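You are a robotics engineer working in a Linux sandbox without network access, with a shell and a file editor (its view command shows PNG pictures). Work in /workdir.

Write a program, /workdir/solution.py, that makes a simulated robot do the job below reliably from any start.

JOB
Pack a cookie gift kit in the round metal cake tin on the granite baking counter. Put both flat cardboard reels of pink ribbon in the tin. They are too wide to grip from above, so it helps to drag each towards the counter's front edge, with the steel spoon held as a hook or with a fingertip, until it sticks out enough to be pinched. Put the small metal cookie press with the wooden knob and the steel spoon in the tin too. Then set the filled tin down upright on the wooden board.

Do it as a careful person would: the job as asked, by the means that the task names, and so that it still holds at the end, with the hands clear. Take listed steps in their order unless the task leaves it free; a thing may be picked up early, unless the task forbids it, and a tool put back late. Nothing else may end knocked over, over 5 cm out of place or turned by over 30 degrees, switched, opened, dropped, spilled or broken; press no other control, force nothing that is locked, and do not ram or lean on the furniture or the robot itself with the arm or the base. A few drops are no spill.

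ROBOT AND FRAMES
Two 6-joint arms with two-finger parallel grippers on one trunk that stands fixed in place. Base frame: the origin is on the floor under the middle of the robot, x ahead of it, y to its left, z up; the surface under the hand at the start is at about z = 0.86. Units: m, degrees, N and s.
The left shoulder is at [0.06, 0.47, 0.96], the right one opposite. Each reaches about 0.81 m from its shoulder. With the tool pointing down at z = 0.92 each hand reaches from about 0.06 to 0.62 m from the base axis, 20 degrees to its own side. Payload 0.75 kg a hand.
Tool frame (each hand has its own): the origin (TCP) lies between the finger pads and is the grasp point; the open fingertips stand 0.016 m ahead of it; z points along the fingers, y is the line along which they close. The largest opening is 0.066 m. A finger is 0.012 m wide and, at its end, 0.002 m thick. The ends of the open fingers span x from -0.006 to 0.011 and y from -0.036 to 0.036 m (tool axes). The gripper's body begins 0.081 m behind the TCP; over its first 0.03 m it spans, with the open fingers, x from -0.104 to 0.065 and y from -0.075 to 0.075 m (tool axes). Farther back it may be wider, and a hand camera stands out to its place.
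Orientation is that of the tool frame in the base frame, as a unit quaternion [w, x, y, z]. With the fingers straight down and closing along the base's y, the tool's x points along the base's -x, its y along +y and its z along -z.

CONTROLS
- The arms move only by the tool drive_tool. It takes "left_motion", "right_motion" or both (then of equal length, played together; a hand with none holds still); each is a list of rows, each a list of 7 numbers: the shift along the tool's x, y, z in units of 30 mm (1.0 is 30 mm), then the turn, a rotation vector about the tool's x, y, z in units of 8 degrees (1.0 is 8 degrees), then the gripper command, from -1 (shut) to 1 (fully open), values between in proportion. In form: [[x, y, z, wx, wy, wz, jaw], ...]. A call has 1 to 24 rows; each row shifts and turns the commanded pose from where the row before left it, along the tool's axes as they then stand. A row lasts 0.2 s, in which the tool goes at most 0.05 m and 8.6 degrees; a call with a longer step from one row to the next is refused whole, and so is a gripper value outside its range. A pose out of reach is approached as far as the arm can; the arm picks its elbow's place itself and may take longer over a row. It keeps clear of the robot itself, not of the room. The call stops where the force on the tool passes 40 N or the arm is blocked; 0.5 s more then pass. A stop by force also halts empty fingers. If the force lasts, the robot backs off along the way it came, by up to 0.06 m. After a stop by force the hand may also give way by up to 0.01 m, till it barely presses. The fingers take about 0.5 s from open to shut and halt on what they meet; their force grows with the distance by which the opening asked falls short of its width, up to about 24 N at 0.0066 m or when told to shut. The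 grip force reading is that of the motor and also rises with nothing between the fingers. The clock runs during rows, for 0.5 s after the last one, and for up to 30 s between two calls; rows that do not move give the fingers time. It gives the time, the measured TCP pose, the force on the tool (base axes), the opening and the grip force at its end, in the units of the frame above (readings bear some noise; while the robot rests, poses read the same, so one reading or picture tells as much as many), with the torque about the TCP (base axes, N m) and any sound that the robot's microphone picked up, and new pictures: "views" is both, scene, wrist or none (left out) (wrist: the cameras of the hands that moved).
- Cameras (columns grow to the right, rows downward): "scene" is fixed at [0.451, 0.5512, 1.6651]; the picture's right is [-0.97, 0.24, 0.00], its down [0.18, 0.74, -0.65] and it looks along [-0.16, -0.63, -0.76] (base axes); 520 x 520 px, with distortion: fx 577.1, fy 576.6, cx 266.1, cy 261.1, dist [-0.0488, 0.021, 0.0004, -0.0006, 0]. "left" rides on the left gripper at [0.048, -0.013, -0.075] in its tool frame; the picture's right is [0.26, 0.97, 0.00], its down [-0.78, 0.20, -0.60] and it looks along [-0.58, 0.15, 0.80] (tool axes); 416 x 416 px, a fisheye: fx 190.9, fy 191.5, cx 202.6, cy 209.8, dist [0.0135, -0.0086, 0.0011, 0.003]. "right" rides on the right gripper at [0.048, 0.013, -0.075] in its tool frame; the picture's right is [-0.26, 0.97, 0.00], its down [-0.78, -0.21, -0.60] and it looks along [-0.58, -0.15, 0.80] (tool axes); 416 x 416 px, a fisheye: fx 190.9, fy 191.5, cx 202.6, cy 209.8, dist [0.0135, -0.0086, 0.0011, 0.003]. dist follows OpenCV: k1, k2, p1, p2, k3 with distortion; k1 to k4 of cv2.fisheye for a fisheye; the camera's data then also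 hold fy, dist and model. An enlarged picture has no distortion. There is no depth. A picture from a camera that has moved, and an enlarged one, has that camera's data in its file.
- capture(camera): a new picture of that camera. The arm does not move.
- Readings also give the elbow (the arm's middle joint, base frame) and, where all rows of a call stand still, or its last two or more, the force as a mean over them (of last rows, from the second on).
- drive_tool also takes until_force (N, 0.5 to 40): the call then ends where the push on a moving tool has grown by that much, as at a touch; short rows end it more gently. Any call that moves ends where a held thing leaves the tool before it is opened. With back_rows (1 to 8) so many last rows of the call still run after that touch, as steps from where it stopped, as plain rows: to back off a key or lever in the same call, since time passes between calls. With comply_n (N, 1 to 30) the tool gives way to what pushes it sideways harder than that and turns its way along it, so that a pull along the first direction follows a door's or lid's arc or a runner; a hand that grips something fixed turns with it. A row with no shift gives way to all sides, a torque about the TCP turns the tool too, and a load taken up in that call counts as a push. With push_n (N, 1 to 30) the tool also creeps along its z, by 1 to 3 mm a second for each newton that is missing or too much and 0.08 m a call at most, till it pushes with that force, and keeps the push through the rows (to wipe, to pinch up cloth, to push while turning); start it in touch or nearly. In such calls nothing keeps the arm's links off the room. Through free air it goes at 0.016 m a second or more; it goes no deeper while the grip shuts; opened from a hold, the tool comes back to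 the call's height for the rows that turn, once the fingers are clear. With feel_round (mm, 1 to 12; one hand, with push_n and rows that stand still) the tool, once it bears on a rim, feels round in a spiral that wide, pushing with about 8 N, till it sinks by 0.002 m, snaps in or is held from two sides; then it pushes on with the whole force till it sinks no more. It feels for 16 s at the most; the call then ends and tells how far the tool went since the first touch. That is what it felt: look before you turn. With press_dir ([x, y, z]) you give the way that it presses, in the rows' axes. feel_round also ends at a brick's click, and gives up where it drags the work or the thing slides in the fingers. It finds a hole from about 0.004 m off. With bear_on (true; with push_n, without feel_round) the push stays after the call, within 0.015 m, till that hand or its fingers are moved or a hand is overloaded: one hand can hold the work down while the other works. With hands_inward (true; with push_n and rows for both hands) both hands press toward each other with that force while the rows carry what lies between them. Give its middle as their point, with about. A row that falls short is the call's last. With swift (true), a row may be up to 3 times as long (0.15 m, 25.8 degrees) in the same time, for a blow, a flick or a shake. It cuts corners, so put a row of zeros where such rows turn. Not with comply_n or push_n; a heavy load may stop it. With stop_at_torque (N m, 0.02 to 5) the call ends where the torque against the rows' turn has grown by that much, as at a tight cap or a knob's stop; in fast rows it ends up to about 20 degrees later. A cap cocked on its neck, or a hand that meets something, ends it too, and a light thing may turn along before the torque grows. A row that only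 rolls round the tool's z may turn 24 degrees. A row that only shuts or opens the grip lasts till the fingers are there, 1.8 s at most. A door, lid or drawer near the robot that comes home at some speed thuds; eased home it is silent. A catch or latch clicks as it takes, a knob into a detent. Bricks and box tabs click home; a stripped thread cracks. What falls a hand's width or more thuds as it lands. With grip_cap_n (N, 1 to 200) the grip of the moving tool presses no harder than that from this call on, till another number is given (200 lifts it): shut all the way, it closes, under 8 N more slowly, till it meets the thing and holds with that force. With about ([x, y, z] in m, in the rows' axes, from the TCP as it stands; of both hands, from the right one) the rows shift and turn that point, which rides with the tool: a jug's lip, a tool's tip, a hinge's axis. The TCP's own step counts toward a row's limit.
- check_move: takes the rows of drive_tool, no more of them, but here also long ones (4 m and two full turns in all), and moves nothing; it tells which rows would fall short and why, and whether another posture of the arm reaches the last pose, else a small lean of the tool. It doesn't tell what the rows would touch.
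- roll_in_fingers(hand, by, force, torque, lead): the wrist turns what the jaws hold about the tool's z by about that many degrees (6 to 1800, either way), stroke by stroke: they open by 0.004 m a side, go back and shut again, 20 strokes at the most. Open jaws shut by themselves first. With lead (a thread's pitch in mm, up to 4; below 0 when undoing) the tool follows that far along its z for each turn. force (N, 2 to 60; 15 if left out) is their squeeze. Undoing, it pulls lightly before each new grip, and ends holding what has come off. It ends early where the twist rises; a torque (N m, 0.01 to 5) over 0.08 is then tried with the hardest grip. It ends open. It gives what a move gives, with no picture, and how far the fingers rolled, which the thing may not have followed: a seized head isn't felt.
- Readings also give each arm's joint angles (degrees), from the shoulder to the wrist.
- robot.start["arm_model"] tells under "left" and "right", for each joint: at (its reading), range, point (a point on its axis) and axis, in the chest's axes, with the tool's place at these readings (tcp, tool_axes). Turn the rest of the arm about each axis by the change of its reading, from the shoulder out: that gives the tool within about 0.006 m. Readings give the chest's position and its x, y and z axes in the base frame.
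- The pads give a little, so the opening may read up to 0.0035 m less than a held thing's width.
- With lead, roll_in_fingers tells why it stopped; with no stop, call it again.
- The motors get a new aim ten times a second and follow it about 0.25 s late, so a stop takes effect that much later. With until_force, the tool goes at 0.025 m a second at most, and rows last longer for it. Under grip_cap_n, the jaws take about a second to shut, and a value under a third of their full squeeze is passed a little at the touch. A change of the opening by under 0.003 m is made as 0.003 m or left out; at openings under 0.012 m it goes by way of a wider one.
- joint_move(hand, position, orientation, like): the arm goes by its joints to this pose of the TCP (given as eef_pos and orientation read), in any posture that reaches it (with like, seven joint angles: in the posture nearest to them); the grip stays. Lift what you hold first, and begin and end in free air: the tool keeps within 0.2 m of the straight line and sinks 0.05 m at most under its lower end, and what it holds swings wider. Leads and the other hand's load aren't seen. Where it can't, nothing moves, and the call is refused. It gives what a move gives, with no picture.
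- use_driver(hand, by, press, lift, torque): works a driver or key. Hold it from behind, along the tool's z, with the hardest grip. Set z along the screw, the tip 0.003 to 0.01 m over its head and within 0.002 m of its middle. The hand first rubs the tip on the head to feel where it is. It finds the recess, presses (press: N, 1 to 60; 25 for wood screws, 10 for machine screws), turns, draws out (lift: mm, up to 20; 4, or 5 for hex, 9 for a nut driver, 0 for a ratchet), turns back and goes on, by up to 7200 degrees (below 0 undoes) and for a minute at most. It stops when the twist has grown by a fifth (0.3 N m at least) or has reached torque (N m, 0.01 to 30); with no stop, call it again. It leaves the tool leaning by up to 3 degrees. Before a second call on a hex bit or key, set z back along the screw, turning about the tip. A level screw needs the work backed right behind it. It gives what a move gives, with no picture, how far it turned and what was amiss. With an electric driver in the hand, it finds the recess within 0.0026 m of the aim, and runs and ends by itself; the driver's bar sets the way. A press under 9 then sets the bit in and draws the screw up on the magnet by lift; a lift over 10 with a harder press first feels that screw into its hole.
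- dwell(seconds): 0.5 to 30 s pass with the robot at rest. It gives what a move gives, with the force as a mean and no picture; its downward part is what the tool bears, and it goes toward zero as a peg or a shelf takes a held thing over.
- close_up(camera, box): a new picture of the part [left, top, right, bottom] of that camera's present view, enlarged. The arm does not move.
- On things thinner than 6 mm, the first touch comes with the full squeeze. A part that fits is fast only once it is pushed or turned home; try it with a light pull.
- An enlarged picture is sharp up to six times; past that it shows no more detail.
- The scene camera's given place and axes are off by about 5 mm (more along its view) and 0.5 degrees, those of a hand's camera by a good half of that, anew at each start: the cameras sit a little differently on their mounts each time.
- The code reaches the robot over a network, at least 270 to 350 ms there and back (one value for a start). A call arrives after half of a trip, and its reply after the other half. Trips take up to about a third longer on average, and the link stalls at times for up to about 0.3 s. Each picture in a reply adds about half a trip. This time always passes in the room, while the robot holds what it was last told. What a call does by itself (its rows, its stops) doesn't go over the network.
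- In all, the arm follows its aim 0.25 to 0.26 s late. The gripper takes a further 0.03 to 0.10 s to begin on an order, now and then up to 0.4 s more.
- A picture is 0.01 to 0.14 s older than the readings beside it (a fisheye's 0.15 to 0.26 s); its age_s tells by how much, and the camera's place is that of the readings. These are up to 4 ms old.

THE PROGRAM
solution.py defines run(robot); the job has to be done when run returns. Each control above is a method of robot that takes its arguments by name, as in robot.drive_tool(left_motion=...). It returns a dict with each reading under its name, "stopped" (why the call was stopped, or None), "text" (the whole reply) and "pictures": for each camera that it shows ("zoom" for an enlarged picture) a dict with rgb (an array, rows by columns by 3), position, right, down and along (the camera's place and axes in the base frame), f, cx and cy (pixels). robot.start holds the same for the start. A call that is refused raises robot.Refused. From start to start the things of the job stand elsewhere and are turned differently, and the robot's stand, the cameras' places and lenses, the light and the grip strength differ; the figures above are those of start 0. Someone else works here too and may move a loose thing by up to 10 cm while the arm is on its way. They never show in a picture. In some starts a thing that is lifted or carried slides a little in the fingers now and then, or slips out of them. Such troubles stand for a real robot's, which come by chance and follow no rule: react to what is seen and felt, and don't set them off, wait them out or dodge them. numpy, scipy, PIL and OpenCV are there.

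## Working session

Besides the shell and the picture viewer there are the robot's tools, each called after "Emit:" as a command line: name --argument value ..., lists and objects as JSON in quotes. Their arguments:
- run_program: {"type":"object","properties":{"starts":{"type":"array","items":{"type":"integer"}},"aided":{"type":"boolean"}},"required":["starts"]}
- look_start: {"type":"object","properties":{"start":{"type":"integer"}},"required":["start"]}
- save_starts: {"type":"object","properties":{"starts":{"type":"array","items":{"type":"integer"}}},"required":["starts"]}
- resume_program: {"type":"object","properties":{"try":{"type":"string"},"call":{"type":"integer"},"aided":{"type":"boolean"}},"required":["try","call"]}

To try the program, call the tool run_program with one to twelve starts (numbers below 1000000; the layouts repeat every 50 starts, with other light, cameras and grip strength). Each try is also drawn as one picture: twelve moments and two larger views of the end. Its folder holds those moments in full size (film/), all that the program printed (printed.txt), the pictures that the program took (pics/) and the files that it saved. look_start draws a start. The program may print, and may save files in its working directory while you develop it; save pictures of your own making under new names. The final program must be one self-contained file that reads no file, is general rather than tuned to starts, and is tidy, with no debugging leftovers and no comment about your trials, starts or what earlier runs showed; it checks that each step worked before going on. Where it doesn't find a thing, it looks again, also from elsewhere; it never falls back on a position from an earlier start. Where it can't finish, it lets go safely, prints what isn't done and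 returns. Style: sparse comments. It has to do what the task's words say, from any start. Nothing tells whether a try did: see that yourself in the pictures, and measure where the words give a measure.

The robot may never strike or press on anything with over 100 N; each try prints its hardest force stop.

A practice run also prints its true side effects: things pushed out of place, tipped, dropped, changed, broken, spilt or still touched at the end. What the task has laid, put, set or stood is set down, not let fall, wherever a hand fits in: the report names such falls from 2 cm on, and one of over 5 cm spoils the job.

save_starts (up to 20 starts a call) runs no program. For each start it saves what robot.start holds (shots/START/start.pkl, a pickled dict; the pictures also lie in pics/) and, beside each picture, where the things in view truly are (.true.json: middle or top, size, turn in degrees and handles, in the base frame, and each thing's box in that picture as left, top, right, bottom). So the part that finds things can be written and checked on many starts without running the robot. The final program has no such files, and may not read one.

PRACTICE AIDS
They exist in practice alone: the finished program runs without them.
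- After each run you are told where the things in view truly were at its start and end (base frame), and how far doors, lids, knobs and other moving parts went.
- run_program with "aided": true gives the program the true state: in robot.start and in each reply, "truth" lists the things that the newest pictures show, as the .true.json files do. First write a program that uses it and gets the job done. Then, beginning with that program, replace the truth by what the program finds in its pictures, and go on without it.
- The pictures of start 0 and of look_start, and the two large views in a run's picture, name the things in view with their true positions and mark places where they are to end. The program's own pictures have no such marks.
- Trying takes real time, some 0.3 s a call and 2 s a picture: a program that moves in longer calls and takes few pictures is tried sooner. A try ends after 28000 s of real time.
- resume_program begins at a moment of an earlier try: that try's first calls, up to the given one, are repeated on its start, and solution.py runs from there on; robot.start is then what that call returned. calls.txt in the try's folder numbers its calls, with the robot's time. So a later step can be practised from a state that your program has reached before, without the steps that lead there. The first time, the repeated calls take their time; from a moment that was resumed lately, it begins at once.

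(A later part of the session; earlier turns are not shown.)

```bash
cd /workdir && cat src/15_find.py
```

```text
# ---------------------------------------------------------------- finding things

class Thing:
    """Where a thing was seen. `sure` grows with the quality of the sighting."""

    def __init__(self, xy, sure=1.0, yaw=0.0):
        self.xy, self.sure, self.yaw = np.array(xy[:2], float), float(sure), float(yaw)


def work_area(step):
    return Grid(0.14, 0.70, -0.48, 0.36, step)


def hues(rgb):
    """Warmth (red over blue) and redness (red over green)."""
    r, g, b = np.moveaxis(np.maximum(rgb, 0) + 8, -1, 0)
    return (r - b) / (r + b), (r - g) / (r + g)


def ring_mean(image, inner, outer, step):
    n = int(outer / step) + 1
    r = np.hypot(*np.mgrid[-n:n + 1, -n:n + 1]) * step
    kernel = ((r >= inner) & (r <= outer)).astype(np.float32)
    return cv2.filter2D(image.astype(np.float32), -1, kernel / kernel.sum(), borderType=cv2.BORDER_CONSTANT)


def peaks(score, grid, least, spacing):
    score, found = score.copy(), []
    while score.max() > least and len(found) < 5:
        i, j = np.unravel_index(score.argmax(), score.shape)
        found.append(Thing(grid.place([i, j]), score[i, j]))
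        cv2.circle(score, (int(j), int(i)), int(spacing / grid.step), 0, -1)
    return found


def sharpness(view, point):
    """Up to 1 for a thing seen from close by and from above."""
    d = view.p - point
    return float(np.clip(view.f[0] * d[2] / (d @ d) * 1e-3, 0, 1.2) / 1.2)


OFFSETS = np.arange(-16, 16.1, 0.5) * 1e-3
AROUND = heading(np.arange(0, 360, 1.0))


def ring_colours(view, xy, radius, z):
    """Colours round a level circle: one row for each degree, one column for each radial offset."""
    rgb, _, seen = view.colours(at(xy, z) + AROUND[:, None] * np.maximum(radius + OFFSETS, 0)[:, None])
    return rgb, seen[:, 20:45].all(1)


def ring_shift(inside, use, slack):
    """The shift of a circle that lays it where `inside` falls most steeply outward, and that fall."""
    smooth = cv2.GaussianBlur(inside.astype(np.float32), (0, 0), 2.0, sigmaY=1.0)
    fall = (np.roll(smooth, 3, 1) - np.roll(smooth, -3, 1))[::3][use[::3]]
    shifts = np.array(list(itertools.product(OFFSETS[18:-18], OFFSETS[18:-18], [-slack, 0, slack])))
    r = shifts[:, :2] @ AROUND[::3][use[::3], :2].T + shifts[:, 2:]
    score = fall[np.arange(len(fall)), np.rint((r - OFFSETS[0]) / 0.0005).astype(int)].mean(1)
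    best = score > score.max() - 0.03 * abs(score.max()) - 1e-6
    return shifts[best, :2].mean(0), score.max()


def fit_tan_disc(view, thing, radius, z, far_side_only=False):
    for _ in range(2):
        rgb, use = ring_colours(view, thing.xy, radius, z)
        if far_side_only:
            use &= AROUND @ (view.p - at(thing.xy, z)) < 0.15 * (view.p[2] - z)
        if use.mean() < 0.35:
            return None
        yellow = rgb[..., 1] - rgb[..., 2]
        typical = max(np.median(yellow[use, 16:26]), 10)
        inside = np.clip(yellow[:, 16:26].mean(1, keepdims=True), 0.45 * typical, typical)
        shift, fall = ring_shift(np.clip(yellow / inside, 0, 1), use, 0.0007)
        thing = Thing(thing.xy + shift)
    thing.sure = fall * np.sqrt(use.mean()) * sharpness(view, at(thing.xy, z))
    return thing if fall > 0.2 else None


def find_reels(view, level):
    grid = work_area(0.002)
    rgb, _, detail = view.plan_view(grid, TOP + REEL_H + 0.003)
    warmth, redness = hues(blur(rgb, 0.8))
    seen = detail > 0.15
    card = seen & (warmth > 0.17) & (warmth < 0.62) & (redness > 0.25 * warmth) & (redness < 0.75 * warmth)
    bright = card * np.clip((rgb[..., 1] - rgb[..., 2]) / 40, 0, 1)
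    score = ring_mean((card + bright) / 2 - (seen & ~card), 0, REEL_R - 0.003, grid.step)
    score -= 1.2 * ring_mean(bright, REEL_R + 0.004, REEL_R + 0.012, grid.step)
    reels = [fit_tan_disc(view, reel, REEL_R, level(reel.xy) + REEL_H) for reel in peaks(score, grid, 0.25, 0.055)]
    return [reel for reel in reels if reel]


def find_press(view, level):
    grid = Grid(0.16, 0.66, -0.38, 0.32, 0.0015)
    rgb, _, detail = view.plan_view(grid, TOP + PRESS_H + 0.003)
    warmth, redness = hues(blur(rgb, 0.8))
    wood = (detail > 0.25) & (warmth > 0.2) & (warmth < 0.62) & (redness < 0.55 * warmth) & (rgb[..., 0] > 80)
    score = ring_mean(wood, 0, KNOB_R - 0.002, grid.step) - 1.5 * ring_mean(wood, KNOB_R + 0.003, 0.026, grid.step)
    score -= ring_mean(detail < 0.25, 0, 0.02, grid.step)
    score -= np.maximum(ring_mean(wood, 0.022, 0.04, grid.step) - 0.12, 0)
    knobs = [fit_tan_disc(view, knob, KNOB_R, level(knob.xy) + PRESS_H, True) for knob in peaks(score, grid, 0.5, 0.04)]
    return [knob for knob in knobs if knob]


def find_held_reel(view, hand):
    """The middle of a pinched reel in tool axes, from the angle that its ribbon spans."""
    rgb = blur(view.rgb * view.balance, 0.7)
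    warmth, redness = hues(rgb)
    pink = (redness > 0.25) & (redness > 0.9 * warmth) & (rgb[..., 0] - rgb[..., 1] > 18)
    pink = cv2.morphologyEx(pink.astype(np.uint8), cv2.MORPH_OPEN, np.ones((1, 7)))
    labels = cv2.connectedComponents(cv2.dilate(pink, np.ones((25, 3))))[1] * pink
    sizes = np.bincount(labels.ravel(), minlength=2)[1:]
    if sizes.max() < 800:
        return None
    rays = view.rays_local(np.argwhere(labels == 1 + sizes.argmax())[:, ::-1]) @ hand.cam_R.T
    low, high = np.percentile(np.arctan2(rays[:, 0], rays[:, 2]), [0.3, 99.7])
    way = np.array([np.sin((low + high) / 2), 0, np.cos((low + high) / 2)])
    return hand.cam_p * [1, 0, 1] + way * RIBBON_R / np.sin((high - low) / 2)


def fit_tin(view, tin, ground):
    match = tin.sure
    for _ in range(2):
        base = ground(tin.xy)
        outward = (AROUND @ (view.p - at(tin.xy, base)) > TIN_R)[:, None]
        foot, foot_seen = ring_colours(view, tin.xy, TIN_FOOT, base)
        rim, rim_seen = ring_colours(view, tin.xy, TIN_R, base + TIN_H)
        use = np.where(outward[:, 0], foot_seen, rim_seen)
        if use.mean() < 0.25:
            return None
        grains = [np.abs(2 * g - np.roll(g, 2, 0) - np.roll(g, -2, 0)) for g in (log_grey(foot), log_grey(rim))]
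        grains = [g / (np.percentile(g[use, 40:], 70) + 1e-3) for g in grains]
        shift, fall = ring_shift(-np.minimum(np.where(outward, *grains), 1), use, 0.001)
        tin = Thing(tin.xy + shift, 3 * (match * fall - 0.05) * use.mean() * sharpness(view, at(tin.xy, base + TIN_H)))
    return tin if tin.sure > 0.015 and tin.xy[0] < 0.635 else None


def find_tin(view, ground):
    """The tin's outline is where the granite's grain ends: its rim or, on the camera's side, its foot."""
    grid, rough, margin = work_area(0.002), roughness(view), 60
    levels = []
    for z in (TOP + 0.003, TOP + TIN_H + 0.003):
        _, uv, detail = view.plan_view(grid, z)
        image = blur(cv2.remap(rough, uv[..., 0], uv[..., 1], cv2.INTER_LINEAR), 1)
        levels.append(np.pad(np.where(detail > 0.2, image, np.nan), margin, constant_values=np.nan))

    def shifted(level, by):
        i, j = margin + np.rint(by[:2] / grid.step).astype(int)
        return level[i:i + grid.shape[0], j:j + grid.shape[1]]

    toward, steps = view.p - grid.points(TOP), []
    for way in AROUND[::10]:
        foot, rim = (shifted(level, (r + 0.002) * way) - np.fmax(*(shifted(level, (r - d) * way) for d in (0.008, 0.016)))
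                     for level, r in zip(levels, (TIN_FOOT, TIN_R)))
        steps.append(np.where(toward @ way > TIN_R, foot, rim))
    inside = shifted(levels[1], np.zeros(2))
    granite, seen = (ring_mean(image, 0, 0.08, grid.step) for image in (np.nan_to_num(inside), np.isfinite(inside)))
    score = np.nansum(steps, 0) / (np.isfinite(steps).sum(0) + 8) - np.maximum(granite / (seen + 0.05) - 0.25, 0)
    return list(filter(None, (fit_tin(view, tin, ground) for tin in peaks(score, grid, 0.25, 0.08)[:2])))


def turned_copies(image, grid, yaws):
    """For each yaw, the image turned so that its columns follow that heading, and a map from there to places."""
    n = int(np.hypot(*image.shape[:2]))
    for yaw in yaws:
        c, s = heading(yaw)[:2]
        M = np.array([[s, c, 0], [c, -s, 0]])
        M[:, 2] = np.array(image.shape[1::-1]) / 2 - M[:, :2] @ [n / 2, n / 2]
        yield yaw, cv2.warpAffine(image, M, (n, n), flags=cv2.INTER_LINEAR | cv2.WARP_INVERSE_MAP), \
            lambda ij, M=M: grid.place((M @ [ij[1], ij[0], 1])[::-1])


def box_mean(image, length, width, step):
    return cv2.blur(image, (int(length / step) | 1, int(width / step) | 1), borderType=cv2.BORDER_CONSTANT)


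def find_board(view):
    z = TOP + BOARD_H
    best = None
    for step in (0.005, 0.002):
        grid = Grid.around(best.xy, 0.16, step) if best else Grid(0.2, 0.75, -0.25, 0.45, step)
        rgb, _, detail = view.plan_view(grid, z)
        warmth, redness = hues(blur(rgb, 0.7))
        wood = (warmth > 0.17) & (warmth < 0.62) & (redness < 0.5 * warmth)
        evidence = (np.where(wood, 1, -1) * (detail > 0.12)).astype(np.float32)
        yaws = best.yaw + np.arange(-5, 5.1, 1) if best else np.arange(-90, 90, 6)
        best = Thing((0, 0), 0)
        for yaw, image, place in turned_copies(evidence, grid, yaws):
            score = 2.33 * box_mean(image, BOARD_L, BOARD_W, step)
            score -= 1.33 * box_mean(image, BOARD_L + 0.027, BOARD_W + 0.027, step)
            if score.max() > best.sure:
                best = Thing(place(np.argwhere(score > score.max() - 1e-3).mean(0)), score.max(), yaw)
        if best.sure < 0.75:
            return []
    return [best]


def find_spoon(view, edge, tin):
    """The handle is a smooth strip, darker or lighter than the granite; the bowl a smooth patch at its narrow end."""
    best = None
    for step in (0.002, 0.001):
        grid = Grid.around(best.xy, 0.125, step) if best else Grid(0.16, 0.60, -0.36, 0.36, step)
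        rgb, _, detail = view.plan_view(grid, TOP + 0.004)
        points = grid.points(TOP)
        seen = (detail > 0.3) & (points[..., 0] > edge(points[..., 1]) + 0.002)
        for z in np.linspace(0, TIN_H, 4):
            shadow = view.p + (points - view.p) * (1 - z / (view.p[2] - TOP))
            seen &= np.linalg.norm(shadow[..., :2] - tin.xy, axis=-1) > TIN_R + 0.003
        if seen.sum() < 1000:
            return []
        grey = blur(np.sqrt(np.maximum(rgb.mean(-1), 1)), 0.0008 / step)
        grey = np.where(seen, grey, np.median(grey[seen]))
        fine = np.abs(grey - blur(grey, 0.002 / step))
        fine = np.minimum(fine / np.percentile(fine[seen], 60), 1)
        scale = np.percentile(np.abs(np.gradient(grey, axis=0))[seen], 60)
        yaws = best.yaw + np.arange(-3, 3.1, 0.75) if best else np.arange(0, 180, 2.5)
        best = Thing((0, 0), 0)

        def moved(image, length, axis=1):
            return np.roll(image, -int(round(length / step)), axis)

        for yaw, image, place in turned_copies(np.dstack([grey, fine, seen]).astype(np.float32), grid, yaws):
            g, inside = image[..., 0], (image[..., 2] > 0.99).astype(np.float32)
            beside = box_mean(g, 0.02, 0.005, step)
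            left, right = moved(beside, 0.011, 0), moved(beside, -0.011, 0)
            strip = np.maximum(*(box_mean(np.tanh(d / 1.2) * inside, 0.12, 0.003, step)
                                 for d in (np.minimum(left, right) - g, g - np.maximum(left, right))))
            smooth = (0.72 - np.minimum(np.abs(np.gradient(g, axis=1)) / scale, 1)) * inside
            flank = box_mean(smooth + 0.1 * (1 - inside), 0.12, 0.005, step)
            strip -= 2 * np.maximum(np.maximum(moved(flank, 0.012, 0), moved(flank, -0.012, 0)) - 0.05, 0)
            grip, beyond = box_mean(smooth, 0.06, 0.003, step), box_mean(smooth, 0.02, 0.004, step)
            patch = smooth + (0.72 - image[..., 1]) * inside
            bowl = np.minimum(box_mean(patch, 0.046, 0.026, step), 0.4) - box_mean(patch, 0.08, 0.07, step)
            for way in (1, -1):
                score = strip + moved(grip, -way * 0.033) - 0.5 * np.maximum(moved(beyond, -way * 0.077), 0)
                score += 1.5 * moved(bowl, way * 0.095)
                if score.max() > best.sure:
                    middle = place(np.unravel_index(score.argmax(), score.shape)) + way * 0.03 * heading(yaw)[:2]
                    best = Thing(middle, score.max(), wrap(yaw + 90 - 90 * way))
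        if best.sure < 0.3:
            return []
    return [best]


def find_edge(views):
    """The counter's front edge as x over y: a straight, bright line where the granite's grain ends."""
    grid = Grid(0.14, 0.44, -0.42, 0.32)
    pooled, weight = np.zeros(grid.shape + (2,), np.float32), np.zeros(grid.shape, np.float32)
    for view in views:
        rgb, _, detail = view.plan_view(grid, TOP)
        g = blur(np.sqrt(np.maximum(rgb.mean(-1), 1)), 0.8)
        seen = (detail > 0.35) & (grid.points(TOP)[..., 0] < view.p[0] + 0.1)
        if seen[160:].sum() < 3000:
            continue
        rough = np.abs(g - cv2.blur(g, (13, 1)))
        rough = np.minimum(rough / np.percentile(rough[160:][seen[160:]], 65), 1)
        w = cv2.erode((detail * seen).astype(np.float32), np.ones((5, 13)))
        pooled += np.dstack([rough, np.tanh(np.gradient(g, axis=0) / 0.6)]) * w[..., None]
        weight += w
    best = (0.3, None)
    for slope in np.arange(-0.05, 0.051, 0.004):
        shear = np.float32([[1, 0, 0], [-slope, 1, -slope * grid.origin[1] / grid.step]])
        total, count = (cv2.warpAffine(a, shear, grid.shape[::-1]).sum(1) for a in (pooled, weight))
        rough, fall = (total / (count[:, None] + 10)).T
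        for i in range(16, 200):
            if count[i - 12:i + 25].min() > 40:
                score = 3 * (min(rough[i + 6:i + 25].mean(), 0.6) - max(rough[i - 12:i].mean(), 0.38))
                score += fall[i] - fall[i + 4] - 1.5 * np.abs(fall[i + 9:i + 70]).max()
                if score > best[0]:
                    best = (score, np.poly1d([slope, grid.origin[0] + i * grid.step]))
    note('edge', best)  #DEV
    return best[1]
```

```bash
cd /workdir && cat src/17_room.py src/20_arm.py src/25_hand.py
```

```text
# ---------------------------------------------------------------- obstacles

def prism(xy, top, radius=0.0, half=(0.0, 0.0), yaw=0.0, hollow=False):
    """An upright body that stands on the floor: a rounded box, or with `hollow` the tin's wall."""
    return [xy[0], xy[1], np.radians(yaw), half[0], half[1], radius, top, hollow]


class Obstacles:
    def __init__(self, prisms, clutter=None):
        self.x, self.y, yaw, self.long, self.wide, self.radius, self.top, hollow = np.array(prisms, float).T
        self.cos, self.sin, self.hollow = np.cos(yaw), np.sin(yaw), hollow > 0
        self.clutter = clutter

    def gaps(self, points):
        dx, dy, rise = points[:, :1] - self.x, points[:, 1:2] - self.y, points[:, 2:] - self.top
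        u = np.abs(dx * self.cos + dy * self.sin) - self.long
        v = np.abs(dy * self.cos - dx * self.sin) - self.wide
        flat = np.hypot(np.maximum(u, 0), np.maximum(v, 0)) + np.minimum(np.maximum(u, v), 0) - self.radius
        flat = np.where(self.hollow, np.maximum(flat, -0.003 + 0.085 * np.clip(rise, -TIN_H, 0) - flat), flat)
        gaps = (np.hypot(np.maximum(flat, 0), np.maximum(rise, 0)) + np.minimum(np.maximum(flat, rise), 0)).min(1)
        return np.minimum(gaps, self.clutter.gaps(points)) if self.clutter else gaps


class Clutter:
    """All else on the counter. Space counts as free above any line of sight that ends on bare granite."""

    def __init__(self, views, edge, known):
        self.grid = Grid(0.1, 0.8, -0.6, 0.5, 0.01)
        levels = np.arange(46) * self.grid.step
        free = np.zeros(self.grid.shape + levels.shape, bool)
        for view in views:
            rgb = view.rgb * view.balance
            grain = grain_of(rgb, 0.7) * cv2.erode(view.usable, np.ones((5, 5)))
            bare = (grain > 0.5 * np.percentile(grain[grain > 0], 80)) & (np.abs(hues(blur(rgb, 2))[0]) < 0.12)
            bare = cv2.dilate(cv2.erode(bare.astype(np.uint8), np.ones((15, 15))), np.ones((11, 11)))
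            for k, level in enumerate(levels[:15]):
                uv = view.pixels(self.grid.points(TOP + level)).astype(np.float32)
                free[..., k] |= cv2.remap(bare, uv[..., 0], uv[..., 1], cv2.INTER_NEAREST) > 0
        free[..., 0] |= free[..., 1]
        height = (~np.logical_or.accumulate(free, axis=2)).sum(2).astype(np.uint8)
        floor = self.grid.points(TOP)
        cleared = known.gaps(floor.reshape(-1, 3)).reshape(self.grid.shape) < 0.015
        cleared |= floor[..., 0] < edge(floor[..., 1]) + 0.06
        for operation, size in ((cv2.MORPH_OPEN, 5), (cv2.MORPH_CLOSE, 7)):
            height = cv2.morphologyEx(height * ~cleared, operation, np.ones((size, size)))
        self.height = height * ~cleared  #DEV
        self.distance = (distance_transform_edt(np.arange(len(levels)) >= (height * ~cleared)[..., None]) - 0.5) * self.grid.step

    def gaps(self, points):
        return map_coordinates(self.distance, ((points - at(self.grid.origin, TOP)) / self.grid.step).T,
                               order=1, mode="nearest")


# ---------------------------------------------------------------- arms

class Chain:
    """Forward and inverse kinematics of one arm, in the elbow-up posture."""
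    JOINTS = [0, 1, 3, 4, 5, 6]

    def __init__(self, model, chest, chest_axes):
        B = np.array(chest_axes, float).T
        self.q0 = np.array(model["at"])[self.JOINTS]
        self.range = np.array(model["range"])[self.JOINTS]
        self.point = np.array(model["point"])[self.JOINTS] @ B.T + chest
        self.axis = unit(np.array(model["axis"])[self.JOINTS] @ B.T)
        self.p0 = B @ model["tcp"] + chest
        self.R0 = Rotation.from_matrix(B @ np.array(model["tool_axes"]).T).as_matrix()
        self.shoulder, self.elbow, self.wrist = self.point[1], self.point[2], self.point[4]
        self.upper = np.linalg.norm(self.elbow - self.shoulder)
        self.fore = np.linalg.norm(self.wrist - self.elbow)
        self.to_wrist = self.R0.T @ (self.wrist - self.p0)

    def forward(self, q):
        p, R = self.p0, self.R0
        for i in range(5, -1, -1):
            T = turn(self.axis[i], q[i] - self.q0[i])
            p, R = self.point[i] + T @ (p - self.point[i]), T @ R
        return p, R

    def elbow_at(self, q):
        d = q - self.q0
        return self.shoulder + turn(self.axis[0], d[0]) @ turn(self.axis[1], d[1]) @ (self.elbow - self.shoulder)

    def inverse(self, p, R):
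        a, S, E, W = self.axis, self.shoulder, self.elbow, self.wrist
        w = p + R @ self.to_wrist
        bend = (self.upper ** 2 + self.fore ** 2 - (w - S) @ (w - S)) / (2 * self.upper * self.fore)
        if abs(bend) >= 1:
            return None
        d1 = angle_about(a[0], W - S, w - S)
        now = angle_about(a[2], S - E, W - E)
        d3 = np.sign(now) * np.degrees(np.arccos(bend)) - now
        T1, T3 = turn(a[0], d1), turn(a[2], d3)
        d2 = angle_about(a[1], E + T3 @ (W - E) - S, T1.T @ (w - S))
        M = (T1 @ turn(a[1], d2) @ T3).T @ R @ self.R0.T
        now = angle_about(a[4], a[3], a[5])
        d5 = np.sign(now) * np.degrees(np.arccos(np.clip(a[3] @ M @ a[5], -1, 1))) - now
        T5 = turn(a[4], d5)
        d4 = angle_about(a[3], T5 @ a[5], M @ a[5])
        d6 = angle_about(a[5], a[4], (turn(a[3], d4) @ T5).T @ M @ a[4])
        return wrap(self.q0 + [d1, d2, d3, d4, d5, d6])

    def margin(self, q):
        """Degrees left to the nearest joint limit, stretched elbow or straight wrist."""
        if q is None:
            return -90.0
        return float(min((q - self.range[:, 0]).min(), (self.range[:, 1] - q).min(),
                         0.6 * (q[2] - 10), 0.6 * (q[4] - 12)))


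def finger_corners(width, side):
    """The corners of one finger's sections from the tip backward, in tool axes: (section, corner, xyz)."""
    sections = [(TIP, -0.0012, 0.0082, 0.0, 0.002), (-0.005, -0.009, 0.014, 0.002, 0.014),
                (-0.045, -0.023, 0.026, 0.006, 0.027), (-0.058, -0.027, 0.031, 0.007, 0.029),
                (-0.081, -0.018, 0.024, 0.008, 0.030)]
    return np.array([[(x, side * (width / 2 + y), z) for x, y in ((x0, y0), (x1, y0), (x1, y1), (x0, y1))]
                     for z, x0, x1, y0, y1 in sections])


@functools.lru_cache(maxsize=None)
def gripper_balls(millimetres):
    """Balls that outline the gripper at an opening: rows of x, y, z and radius in tool axes."""
    balls = []
    for side in (-1, 1):
        corners = finger_corners(millimetres / 1000, side)
        for a, b in zip(corners, corners[1:]):
            for t in np.arange(0, 1, 0.008 / (a[0, 2] - b[0, 2])):
                balls += [(*corner, 0.0) for corner in a + t * (b - a)]
    for x, y in itertools.product(np.linspace(-0.094, 0.055, 11), np.linspace(-0.065, 0.065, 10)):
        balls += [(x, y, z, 0.01) for z in ((-0.091, -0.11, -0.13) if abs(y) > 0.06 or not -0.09 < x < 0.05 else (-0.091,))]
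    balls += [(0.05, y, -0.08, 0.018) for y in (-0.013, 0.013)] + [(0, 0, z, 0.05) for z in (-0.15, -0.18, -0.21)]
    return np.array(balls)


def cylinder_points(centre, axis, radius, height):
    across = np.linalg.svd([axis])[2][1:]
    ring = radius * AROUND[::max(int(0.6 / radius), 1), :2] @ across
    return np.vstack([centre + ring + h * np.asarray(axis) for h in (-height / 2, 0, height / 2)])


class Hand:
    """One arm. Poses passed in and out are true ones, in the frame of the counter's map."""
    # How far each joint trails its command while it turns up or down (degrees).
    TRAIL = np.array([[0.12, 0.68, 0.38, 0.15, 0.05, 0.2], [-0.08, -1.25, -0.42, -0.15, -0.25, -0.1]])
    # The outline of an open finger as its camera sees it.
    OUTLINE = [((-0.0211, 0.0383, -0.04), (-0.0011, 0.0329, TIP), 14), ((-0.0011, 0.0329, TIP), (0.0082, 0.0329, TIP), 8),
               ((0.0082, 0.0349, TIP), (0.012, 0.0469, -0.005), 12)]

    def __init__(self, robot, name, counter):
        start = robot.start
        self.robot, self.name, self.counter = robot, name, counter
        self.side = 1 if name == "left" else -1
        self.chain = Chain(start["arm_model"][name], np.array(start["chest position"]), start["chest axes"])
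        self.read(start)
        self.aim_p, self.aim_R = self.read_p, self.read_R
        self.jaw = 1.0
        self.rising, self.trim = np.ones(6, bool), np.zeros(6)
        self.stopped = None
        self.load = self.taken = None
        view = View(start["pictures"][name])
        self.cam_p = np.array([0.0483, -0.0128 * self.side, -0.075])
        self.cam_R = self.read_R.T @ view.R
        self.fixes = []
        self.offsets = np.zeros(9)
        self.rest_p, self.rest_R = np.zeros(3), np.eye(3)
        self.open_views = [view]
        self.calibrate()

    def read(self, reply):
        w, x, y, z = reply[self.name + "_orientation"]
        self.read_p = np.array(reply[self.name + "_eef_pos"], float)
        self.read_R = Rotation.from_quat([x, y, z, w]).as_matrix()
        self.q = np.array(reply[self.name + "_joint angles"], float)[Chain.JOINTS]
        self.width = reply[self.name + "_grip_width"]
        self.squeeze = reply[self.name + "_gripper_force"]
        self.force = np.array(reply[self.name + "_force"], float)

    def calibrate(self):
        """Find where the camera sits on the hand, from the outline of the open fingers."""
        view = self.open_views[0]
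        grey = blur(log_grey(np.mean([v.rgb for v in self.open_views], 0)), 0.7)
        points, along, sides = [], [], []
        for side, (a, b, n) in itertools.product((-1, 1), self.OUTLINE):
            a, b = np.multiply(a, [1, side, 1]), np.multiply(b, [1, side, 1])
            points += [a + (b - a) * (k + 0.8) / (n + 0.6) for k in range(n)]
            along += [0.01 * (b - a)] * n
            sides += [side] * n
        points, along, sides = np.array(points), np.array(along), np.array(sides)

        def contrast(cam, gap):
            c = points - cam[..., None, :]
            uv = view.pixels_local(c @ self.cam_R)
            e = unit(view.pixels_local((c + along) @ self.cam_R) - uv)
            out = gap * sides[:, None] * np.stack([e[..., 1], -e[..., 0]], -1)
            a, b = (map_coordinates(grey, np.moveaxis(u[..., ::-1], -1, 0), order=1) for u in (uv + out, uv - out))
            return np.tanh(2 * (a - b)).mean(-1) + 0.3 * (a - b).mean(-1)

        steps = np.arange(-10, 10.1, 1.25) * 1e-3
        tries = [0.0483, -0.0128 * self.side, -0.075] + np.array(list(itertools.product(steps, steps, steps)))
        best = tries[contrast(tries, 2.0).argmax()] * 1e3
        self.cam_p = 1e-3 * minimize(lambda c: -contrast(c * 1e-3, 1.2), best, method="Nelder-Mead", options={
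            "xatol": 0.05, "fatol": 1e-3, "initial_simplex": best + np.vstack([np.zeros(3), np.eye(3)])}).x
        note(self.name, "camera", mm(self.cam_p), contrast(self.cam_p, 1.2))  #DEV
        if self.fixes:
            self._learn()

    def _error(self, q, offsets):
        p0, R0 = self.chain.forward(q)
        p1, R1 = self.chain.forward(q + offsets[:6])
        return p1 - p0 + offsets[6:], R1 @ R0.T

    def pose(self):
        dp, dR = self._error(self.q, self.offsets)
        return self.read_p + dp + self.rest_p, self.rest_R @ dR @ self.read_R

    def as_read(self, p, R):
        q = self.chain.inverse(p, R)
        dp, dR = self._error(self.q if q is None else q - self.offsets[:6], self.offsets)
        return p - dp - self.rest_p, dR.T @ self.rest_R.T @ R

    def _learn(self):
        """Fit joint offsets to the camera poses found so far, and keep what is left over at the last one."""
        prior = np.array([2.0] * 6 + [0.008] * 3)
        scale = np.array([0.0015] * 3 + [0.008] * 3)
        A, b = [np.diag(1 / prior)], [np.zeros(9)]
        for q, read_p, read_R, cam_p, cam_R in self.fixes[-24:]:
            R = cam_R @ self.cam_R.T
            p = cam_p - R @ self.cam_p
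            dp, dR = self._error(q, self.offsets)
            J = np.zeros((6, 9))
            for i, e in enumerate(np.eye(9) * prior * 0.01):
                dp1, dR1 = self._error(q, self.offsets + e)
                J[:, i] = np.r_[dp1 - dp, cv2.Rodrigues(dR1 @ dR.T)[0].ravel()] / e[i]
            A.append(J / scale[:, None])
            b.append((np.r_[p - read_p - dp, rotvec(R @ (dR @ read_R).T)] + J @ self.offsets) / scale)
        self.offsets = np.linalg.lstsq(np.vstack(A), np.concatenate(b), rcond=None)[0]
        dp, dR = self._error(q, self.offsets)
        self.rest_p, self.rest_R = p - read_p - dp, R @ (dR @ read_R).T

    def _hide_fingers(self, view, cam_R):
        for side in (-1, 1):
            corners = finger_corners(self.width, side)
            for a, b in zip(corners, corners[1:]):
                for t in (0, 0.25, 0.5, 0.75):
                    piece = np.vstack([a + t * (b - a), a + (t + 0.25) * (b - a)])
                    uv = view.pixels_local((piece - self.cam_p) @ cam_R)
                    cv2.fillConvexPoly(view.usable, cv2.convexHull(np.clip(uv, -5e3, 5e3).astype(np.int32)), 0)
        if self.load is not None and np.ptp(self.load, axis=0).max() < 0.1:
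            uv = view.pixels_local((self.load - self.cam_p) @ cam_R)
            cv2.fillConvexPoly(view.usable, cv2.convexHull(uv.astype(np.int32)), 0)
        view.usable = cv2.erode(view.usable, np.ones((5, 5)))

    def look(self):
        """A picture from the hand at rest; where it shows enough granite, it also corrects the hand's pose."""
        reply = self.drive([[0.0] * 6 + [self.jaw]] * 2, views="wrist")
        view = View(reply["pictures"].get(self.name) or self.robot.capture(camera=self.name)["pictures"][self.name])
        p, R = self.pose()
        before = p, R  #DEV
        view.p, view.R = p + R @ self.cam_p, R @ self.cam_R
        self._hide_fingers(view, self.cam_R)
        view.located = self.counter.locate(view, 14 if len(self.fixes) > 1 else 40) or self.counter.locate(view, 55)
        view.adapt()
        if view.located:
            self.fixes.append((self.q, self.read_p, self.read_R, view.p, view.R))
            self._learn()
        p, R = self.pose()  #DEV
        note(self.name, "look", len(LOG), view.located, "pos", p.round(4), "surprise", mm(p - before[0]), deg(R @ before[1].T), "hidden", mm(p - self.read_p), deg(R @ self.read_R.T))  #DEV
        keep("look", self, view, truth=reply.get("truth"))  #DEV
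        return view

    def glance(self):  #DEV
        reply = self.drive([[0.0] * 6 + [self.jaw]], views="wrist")  #DEV
        note(self.name, "glance", len(LOG), [(t["centre"], t["tilt"]) for t in reply.get("truth", []) if "tin" in t["name"].split()])  #DEV
        keep("glance", self, View(reply["pictures"][self.name]), truth=reply.get("truth"))  #DEV

    def drive(self, rows, **options):
        for i in range(0, len(rows), 24):
            reply = self.robot.drive_tool(**{self.name + "_motion": rows[i:i + 24]}, **options)
            self.read(reply)
            self.stopped = reply["stopped"]
            if self.stopped or "short" in reply["text"]:
                note(self.name, "STOPPED", self.stopped, self.force, self.width, [(k, v) for k, v in reply.items() if not k.startswith(("left_", "right_", "chest", "text", "truth", "pictures"))])  #DEV
                self.stopped = self.stopped or "fell short"
                self.aim_p, self.aim_R = self.chain.forward(self.q + self._trail())
                self.trim = np.zeros(6)
                break
        return reply

    def between(self, start, end, step):
        """Poses along a straight line, rolling the way round that the last joint allows."""
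        (p0, R0), (p1, R1) = start, end
        swing = np.cross(R0[:, 2], R1[:, 2])
        size = np.degrees(np.arctan2(np.linalg.norm(swing), R0[:, 2] @ R1[:, 2]))
        axis = unit(swing + 1e-12)
        roll = angle_about(R1[:, 2], turn(axis, size) @ R0[:, 0], R1[:, 0])

        def poses(n):
            return [(p0 + t * (p1 - p0), turn(axis, t * size) @ R0 @ turn(UP, t * roll)) for t in np.arange(1, n + 1) / n]

        if abs(roll) > 20:
            joints = [self.chain.inverse(*pose) for pose in [start] + poses(8)]
            if np.abs(np.diff([q[5] for q in joints if q is not None])).max(initial=0) > 180:
                roll -= np.sign(roll) * 360
        return poses(int(np.ceil(max(np.linalg.norm(p1 - p0) / step, np.hypot(size, roll) / min(7.0, 300 * step), 1))))

    def _trail(self):
        return np.where(self.rising, *self.TRAIL)

    def follow(self, poses, step=0.03, **options):
        """Drive through the poses, leading each joint by its friction."""
        rows, here, held = [], (self.read_p, self.read_R), self.q
        for pose in poses:
            there = self.as_read(np.asarray(pose[0], float), pose[1])
            for p, R in self.between(here, there, step):
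                q = self.chain.inverse(p, R)
                if q is not None:
                    moving = np.abs(q - held) > 0.08
                    self.rising, held = np.where(moving, q > held, self.rising), np.where(moving, q, held)
                    p, R = self.chain.forward(q + self._trail() + self.trim)
                spin = rotvec(self.aim_R.T @ R)
                n = int(np.ceil(max(np.linalg.norm(p - self.aim_p) / 0.048, np.degrees(np.linalg.norm(spin)) / 8.4, 1)))
                shift = (p - self.aim_p) / n
                for _ in range(n):
                    rows.append([float(v) for v in (*self.aim_R.T @ shift / 0.03, *np.degrees(spin) / n / 8, self.jaw)])
                    self.aim_p, self.aim_R = self.aim_p + shift, self.aim_R @ cv2.Rodrigues(spin / n)[0]
            rows.append([0.0] * 6 + [self.jaw])
            here = there
        self.drive(rows[:-1], **options)
        note(self.name, "move", np.round(poses[-1][0], 4), "err", mm(self.pose()[0] - poses[-1][0]), deg(self.pose()[1] @ poses[-1][1].T), "F", self.force, "w", self.width, self.squeeze)  #DEV
        if self.stopped:
            raise Trouble("the %s arm stopped: %s" % (self.name, self.stopped))

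    def feel_sag(self):
        """In free air: take what the joints now trail beyond their friction as the sag to make up for."""
        aim = self.chain.inverse(self.aim_p, self.aim_R)
        if aim is not None:
            self.trim = aim - self.q - self._trail()
        if aim is None or np.abs(self.trim).max() > 2.5:
            note(self.name, "RESYNC", self.trim)  #DEV
            self.aim_p, self.aim_R = self.chain.forward(self.q + self._trail())
            self.trim = np.zeros(6)

    def reach(self, p, R, step=0.02, within=0.002, tries=3):
        """Go to a pose in free air, and work off what is left."""
        for _ in range(tries):
            self.follow([(p, R)], step)
            self.feel_sag()
            now_p, now_R = self.pose()
            if np.linalg.norm(now_p - p) < within and np.linalg.norm(rotvec(now_R @ R.T)) < 12 * within:
                break

    def joints(self, p, R):
        """The joint angles for a pose, or None if it is not comfortably in reach."""
        q = self.chain.inverse(p - self.offsets[6:] - self.rest_p, R)
        return q if self.chain.margin(q) > 5 else None

    def gap(self, obstacles, p, R, opening=None, load=None):
        """The least distance of arm, gripper and load from the obstacles; -1 out of reach."""
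        q = self.joints(p, R)
        if q is None:
            return -1.0
        balls = gripper_balls(int(1000 * (self.width if opening is None else opening)))
        forearm = np.linspace(p + R @ self.chain.to_wrist, self.chain.elbow_at(q), 8)
        load = np.zeros((0, 3)) if load is None else load
        gaps = obstacles.gaps(np.vstack([p + balls[:, :3] @ R.T, forearm, p + load @ R.T]))
        return float((gaps - np.r_[balls[:, 3], np.full(8, 0.05), np.zeros(len(load))]).min())

    def room(self, obstacles, poses, opening, load=None):
        gap = 1.0
        for p, R in poses:
            gap = min(gap, self.gap(obstacles, p, R, opening, load))
            if gap < 0:
                break
        return gap

    def route_gap(self, obstacles, poses, least):
        gap, before = 1.0, self.chain.inverse(poses[0][0] - self.offsets[6:] - self.rest_p, poses[0][1])
        for start, end in zip(poses, poses[1:]):
            for p, R in self.between(start, end, 0.02):
                q = self.chain.inverse(p - self.offsets[6:] - self.rest_p, R)
                if self.chain.margin(q) < 1 or (before is not None and np.abs(q - before).max() > 40):
                    return -1.0
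                before = q
                if self.chain.margin(q) > 5:
                    gap = min(gap, self.gap(obstacles, p, R, load=self.load))
                if gap < least:
                    return gap
        return gap

    def travel(self, obstacles, p, R, step=0.035):
        """Go to a pose through free air, by way of raised poses where the straight way is not clear."""
        start, end = self.pose(), (np.asarray(p, float), R)
        ends = [self.gap(obstacles, *pose, load=self.load) for pose in (start, end)]
        wanted = min([0.03 if self.load is None else 0.018] + [gap - 0.003 for gap in ends if gap > -1])

        def aside(pose, rise, back):
            return pose[0] + rise * UP + back * unit(at(self.chain.shoulder - pose[0], 0)), pose[1]

        ways = [[]]
        for rise, back in itertools.product((0.02, 0.045, 0.08, 0.13), (0.0, 0.05, 0.12)):
            a, b = aside(start, rise, back), aside(end, rise, back)
            ways += [[a], [b], [a, b]]
        for y, (rise, back) in itertools.product((0.12, 0.25), ((0.0, 0.0), (0.06, 0.03), (0.12, 0.08))):
            middle = np.array([0.27, y * self.side, 1.08]), DOWN
            ways.append([aside(start, rise, back), middle, aside(end, rise, back)])
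        best, least = None, min(wanted, 0.004)
        for way in ways:
            gap = self.route_gap(obstacles, [start, *way, end], least)
            if gap >= least:
                best, least = way, gap + 0.002
                if gap >= wanted:
                    break
        if best is None:
            raise Trouble("no clear way for the %s arm" % self.name)
        self.follow([*best, end], step)
        self.feel_sag()

    def set_jaws(self, opening, rows=1, **options):
        jaws = np.linspace(self.jaw, np.clip(2 * opening / MAX_OPEN - 1, -1, 1), rows + 1)[1:]
        self.jaw = float(jaws[-1])
        self.drive([[0.0] * 6 + [float(jaw)] for jaw in jaws], **options)
        note(self.name, "jaws", opening, "w", self.width, self.squeeze, "pos", self.pose()[0].round(4), "F", self.force)  #DEV
```

```bash
cd /workdir && cat src/30_job.py
```

```text
# ---------------------------------------------------------------- what is where

def spoon_outline():
    """Points of the spoon's underside; its x axis runs from its middle to its bowl."""
    bowl = AROUND[::30] * [BOWL_L / 2, BOWL_W / 2, 0] + [(SPOON_L - BOWL_L) / 2, 0, -0.002]
    return np.vstack([bowl, np.linspace([-SPOON_L / 2, 0, 0], [SPOON_L / 2 - BOWL_L, 0, 0], 14)])


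class Scene:
    """What the cameras have shown of the counter."""
    PARK = np.array([0.10, 0.27, 1.12])
    # Places to look from: x, y, z and lean. The left hand takes those with y > 0.
    ROUND = [(0.30, 0.15, 1.08, 0), (0.42, 0.06, 1.06, 18), (0.33, 0.07, 1.08, 0),
             (0.36, -0.30, 1.08, 0), (0.47, -0.18, 1.06, 12), (0.34, -0.08, 1.08, 0)]
    WIDER = [(0.27, 0.27, 1.03, 0), (0.40, 0.14, 1.02, 10), (0.52, 0.03, 1.02, 35), (0.27, 0.03, 1.01, 0),
             (0.42, -0.04, 1.02, 12), (0.55, -0.12, 1.04, 28), (0.45, -0.33, 1.04, 0), (0.28, -0.20, 1.01, 0)]

    def __init__(self, robot):
        self.robot = robot
        self.counter = Counter()
        self.hands = self.right, self.left = [Hand(robot, name, self.counter) for name in ("right", "left")]
        self.edge = self.clutter = self.tin = self.board = self.press = self.spoon = self.view = None
        self.reels = []

    def things(self):
        return [thing for thing in (self.tin, self.board, self.press, self.spoon, *self.reels) if thing]

    def name_of(self, thing):
        return next((name for name in ("tin", "board", "press", "spoon") if getattr(self, name) is thing), "reel")

    def in_tin(self, xy):
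        return self.tin is not None and apart(xy, self.tin.xy) < TIN_R

    def contents(self):
        return [thing for thing in (*self.reels, self.press, self.spoon) if thing and self.in_tin(thing.xy)]

    def on_board(self, xy, inset=0.0):
        if self.board is None:
            return False
        along, across = np.abs(at(xy - self.board.xy, 0) @ turn(UP, self.board.yaw))[:2]
        return along < BOARD_L / 2 - inset and across < BOARD_W / 2 - inset

    def ground(self, xy):
        return TOP + BOARD_H * self.on_board(xy)

    def level(self, xy):
        """The height of the counter, the board or the tin's floor at a place."""
        return self.ground(self.tin.xy) + TIN_FLOOR if self.in_tin(xy) else self.ground(xy)

    def support(self, xy):
        return self.level(xy) + REEL_H * any(apart(xy, reel.xy) < REEL_R for reel in self.reels)

    def shift_tin(self, xy, turned=0.0):
        for thing in self.contents():
            thing.xy = xy + turn(UP, turned)[:2, :2] @ (thing.xy - self.tin.xy)
            thing.yaw, thing.sure = thing.yaw + turned, 0
        self.tin.xy = np.array(xy)

    def prisms(self, *without):
        prisms = [prism(reel.xy, self.level(reel.xy) + REEL_H, REEL_R) for reel in self.reels if reel not in without]
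        if self.tin and self.tin not in without:
            prisms.append(prism(self.tin.xy, self.ground(self.tin.xy) + TIN_H, TIN_R, hollow=True))
        if self.board and self.board not in without:
            prisms.append(prism(self.board.xy, TOP + BOARD_H, 0, (BOARD_L / 2, BOARD_W / 2), self.board.yaw))
        if self.press and self.press not in without:
            xy, base = self.press.xy, self.support(self.press.xy)
            prisms += [prism(xy, base + STAR_H, PRESS_R), prism(xy, base + PRESS_H, KNOB_R)]
        if self.spoon and self.spoon not in without:
            xy, yaw = self.spoon.xy, self.spoon.yaw
            for s, radius in ((0.065, BOWL_W / 2), (0.02, 0.006), (-0.015, 0.006), (-0.05, 0.006), (-0.08, 0.006)):
                top = self.level(xy) + 0.008 + self.in_tin(xy) * (0.044 - 0.25 * s)
                prisms.append(prism(xy + s * heading(yaw)[:2], top, radius, (0.012, 0), yaw))
        return prisms

    def obstacles(self, *without, counter=True):
        prisms = self.prisms(*without) + [prism((-0.1, 0), 0.81, 0, (0.27, 0.62))]
        if counter:
            yaw = -np.degrees(np.arctan(self.edge[1]))
            prisms.append(prism(at((self.edge(0), 0), 0) + 0.5 * heading(yaw), TOP, 0, (0.5, 2), yaw))
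        return Obstacles(prisms, self.clutter)

    def move(self, hand, p, R, *without):
        if self.clutter:
            hand.travel(self.obstacles(*without), p, R)
        else:
            hand.follow([(p, R)], 0.04)

    def park(self, hand):
        place = self.PARK * [1, hand.side, 1]
        if np.linalg.norm(hand.pose()[0] - place) > 0.04:
            self.move(hand, place, DOWN)

    def go(self, hand, p, R, *without):
        self.park(self.left if hand is self.right else self.right)
        self.move(hand, p, R, *without)

    def map_counter(self):
        scene = View(self.robot.start["pictures"]["scene"])
        self.counter.add(scene, 0.3)
        for hands in ((), self.hands):
            for hand in hands:
                self.park(hand)
            for y in (-0.22, 0.12):
                middle = np.array([0.41, y, TOP])
                half = min(0.27 * scene.f[0] / np.linalg.norm(middle - scene.p), scene.size / 2)
                u, v = np.clip(scene.pixels(middle), half, scene.size - half)
                box = [int(u - half), int(v - half), int(u + half), int(v + half)]
                self.counter.add(View(self.robot.close_up(camera="scene", box=box)["pictures"]["zoom"]))

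    def look_from(self, stops):
        views = []
        for x, y, z, lean in stops:
            hand = self.left if y > 0 else self.right
            pose = np.array([x, y, z]), tool_frame(-25 * hand.side * (lean > 0), lean)
            if self.clutter and hand.gap(self.obstacles(), *pose) < 0.01:
                continue
            self.go(hand, *pose)
            view = hand.look()
            if not self.clutter:
                hand.open_views.append(view)
            if view.located:
                views.append(view)
                if not self.clutter:
                    self.counter.add(view)
        return views

    def take_stock(self, views):
        """Find everything anew. Only what was put in the tin, and the board under it, may stay hidden."""
        def sightings(least, find, *more):
            return sorted((t for view in views for t in find(view, *more) if t.sure > least), key=lambda t: -t.sure)

        covered = self.tin and self.board and apart(self.tin.xy, self.board.xy) < 0.17
        self.board = next(iter(sightings(1.25 if covered else 0.9, find_board)), self.board if covered else None)
        tin = next(iter(sightings(0.035, find_tin, self.ground)), None)
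        if tin is None:
            return False
        if self.tin:
            self.shift_tin(tin.xy)
        self.tin, packed = tin, self.contents()
        reels = sightings(0.09, find_reels, self.level) + [reel for reel in self.reels if reel in packed]
        self.reels = []
        for reel in reels:
            if len(self.reels) < 2 and all(apart(reel.xy, other.xy) > 0.04 for other in self.reels):
                self.reels.append(reel)
        if self.press in packed:
            self.press = next(iter(sightings(0.15, find_press, self.support)), self.press)
        else:
            self.press = next(iter(sightings(0.08, find_press, self.support)), None)
        if self.spoon in packed:
            self.spoon = next(iter(sightings(1.6, find_spoon, self.edge, tin)), self.spoon)
        else:
            self.spoon = next(iter(sightings(1.35, find_spoon, self.edge, tin)), None)
        note("survey", self.edge.c, [(self.name_of(t), t.xy.round(4), round(t.sure, 2), round(t.yaw)) for t in self.things()])  #DEV
        return len(self.things()) == 6

    def survey(self):
        """Look over the whole counter with both hands, and from more places if anything is missing."""
        views = []
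        for stops in (self.ROUND, self.WIDER):
            views += self.look_from(stops)
            self.edge = self.edge or find_edge(views)
            complete = self.edge and self.take_stock(views)
            if self.edge and self.tin and not self.clutter:
                self.clutter = Clutter(views, self.edge, Obstacles(self.prisms() + [prism(self.tin.xy, TOP, TIN_R)]))
                LOG.append(dict(tag="clutter", height=self.clutter.height))  #DEV
                for hand in self.hands:
                    hand.calibrate()
            if complete:
                return
        if not self.clutter:
            raise Trouble("the tin or the counter's edge is not to be seen")

    def observe(self, hand):
        """Look, and bring up to date what is in view. Returns the things that were seen."""
        view = self.view = hand.look()
        seen = []

        def update(things, sightings, clearly):
            pairs = itertools.product(filter(None, things), sightings)
            for thing, sighting in sorted(pairs, key=lambda pair: apart(pair[0].xy, pair[1].xy)):
                gone = apart(thing.xy, sighting.xy)
                if thing in seen or sighting not in sightings or gone > (0.16 if sighting.sure > clearly else 0.012):
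                    continue
                sightings.remove(sighting)
                seen.append(thing)
                if sighting.sure > 0.6 * thing.sure or (gone > 0.007 and sighting.sure > clearly):
                    if thing is self.tin and gone > 0.004:
                        self.shift_tin(sighting.xy)
                    thing.xy, thing.yaw, thing.sure = sighting.xy, sighting.yaw, sighting.sure
                note("  seen", self.name_of(thing), sighting.xy.round(4), round(sighting.yaw), round(sighting.sure, 2), "gone", mm(gone))  #DEV

        update([self.board], [board for board in find_board(view) if board.sure > 1.25], 0)
        update([self.tin], find_tin(view, self.ground), 0.05)
        update(self.reels, find_reels(view, self.level), 0.12)
        update([self.press], find_press(view, self.support), 0.15)
        if self.spoon and not self.in_tin(self.spoon.xy):
            update([self.spoon], [spoon for spoon in find_spoon(view, self.edge, self.tin) if spoon.sure > 1.3], 1.55)
        return seen

    def look_down_on(self, hand, thing, height):
        obstacles, now = self.obstacles(), hand.pose()[1]

        def pose(R):
            aside = height * (-UP - unit(R @ [-0.08, 0, 1])) * [1, 1, 0]
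            return at(thing.xy, TOP + height) + aside - R @ hand.cam_p, R

        frames = sorted(((lean + 0.1 * np.degrees(np.linalg.norm(rotvec(now.T @ R))), R)
                         for lean, yaw, roll in itertools.product(range(0, 41, 10), range(-60, 61, 30), (0, -90, 90))
                         for R in [tool_frame(yaw, lean, roll)]), key=lambda pair: pair[0])
        view = choose([pose(R) for _, R in frames], lambda pose: hand.gap(obstacles, *pose, load=hand.load), 0.02, 0.005)
        if view is None:
            return []
        self.go(hand, *view)
        return self.observe(hand)

    def find_again(self, hand, thing):
        for height in (0.23, 0.30):
            seen = self.look_down_on(hand, thing, height)
            if thing in seen:
                return seen
        raise Trouble("the %s is not to be seen" % self.name_of(thing))

    def confirm(self, hand, thing, within=0.008):
        """Look from where the hand stands, and go on only if all lies where it was expected."""
        before, yaw = [(other, other.xy) for other in self.things()], thing.yaw
        here = hand.pose()
        elsewhere = thing not in self.observe(hand)
        if elsewhere:
            self.find_again(hand, thing)
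        for other, xy in before:
            if apart(xy, other.xy) > (within if other is thing else 0.025):
                raise Moved("the %s has moved" % self.name_of(other))
        if thing is self.spoon and abs(wrap(thing.yaw - yaw)) > 8:
            raise Moved("the spoon has turned")
        if elsewhere:
            self.go(hand, *here)
            self.view = hand.look()
```

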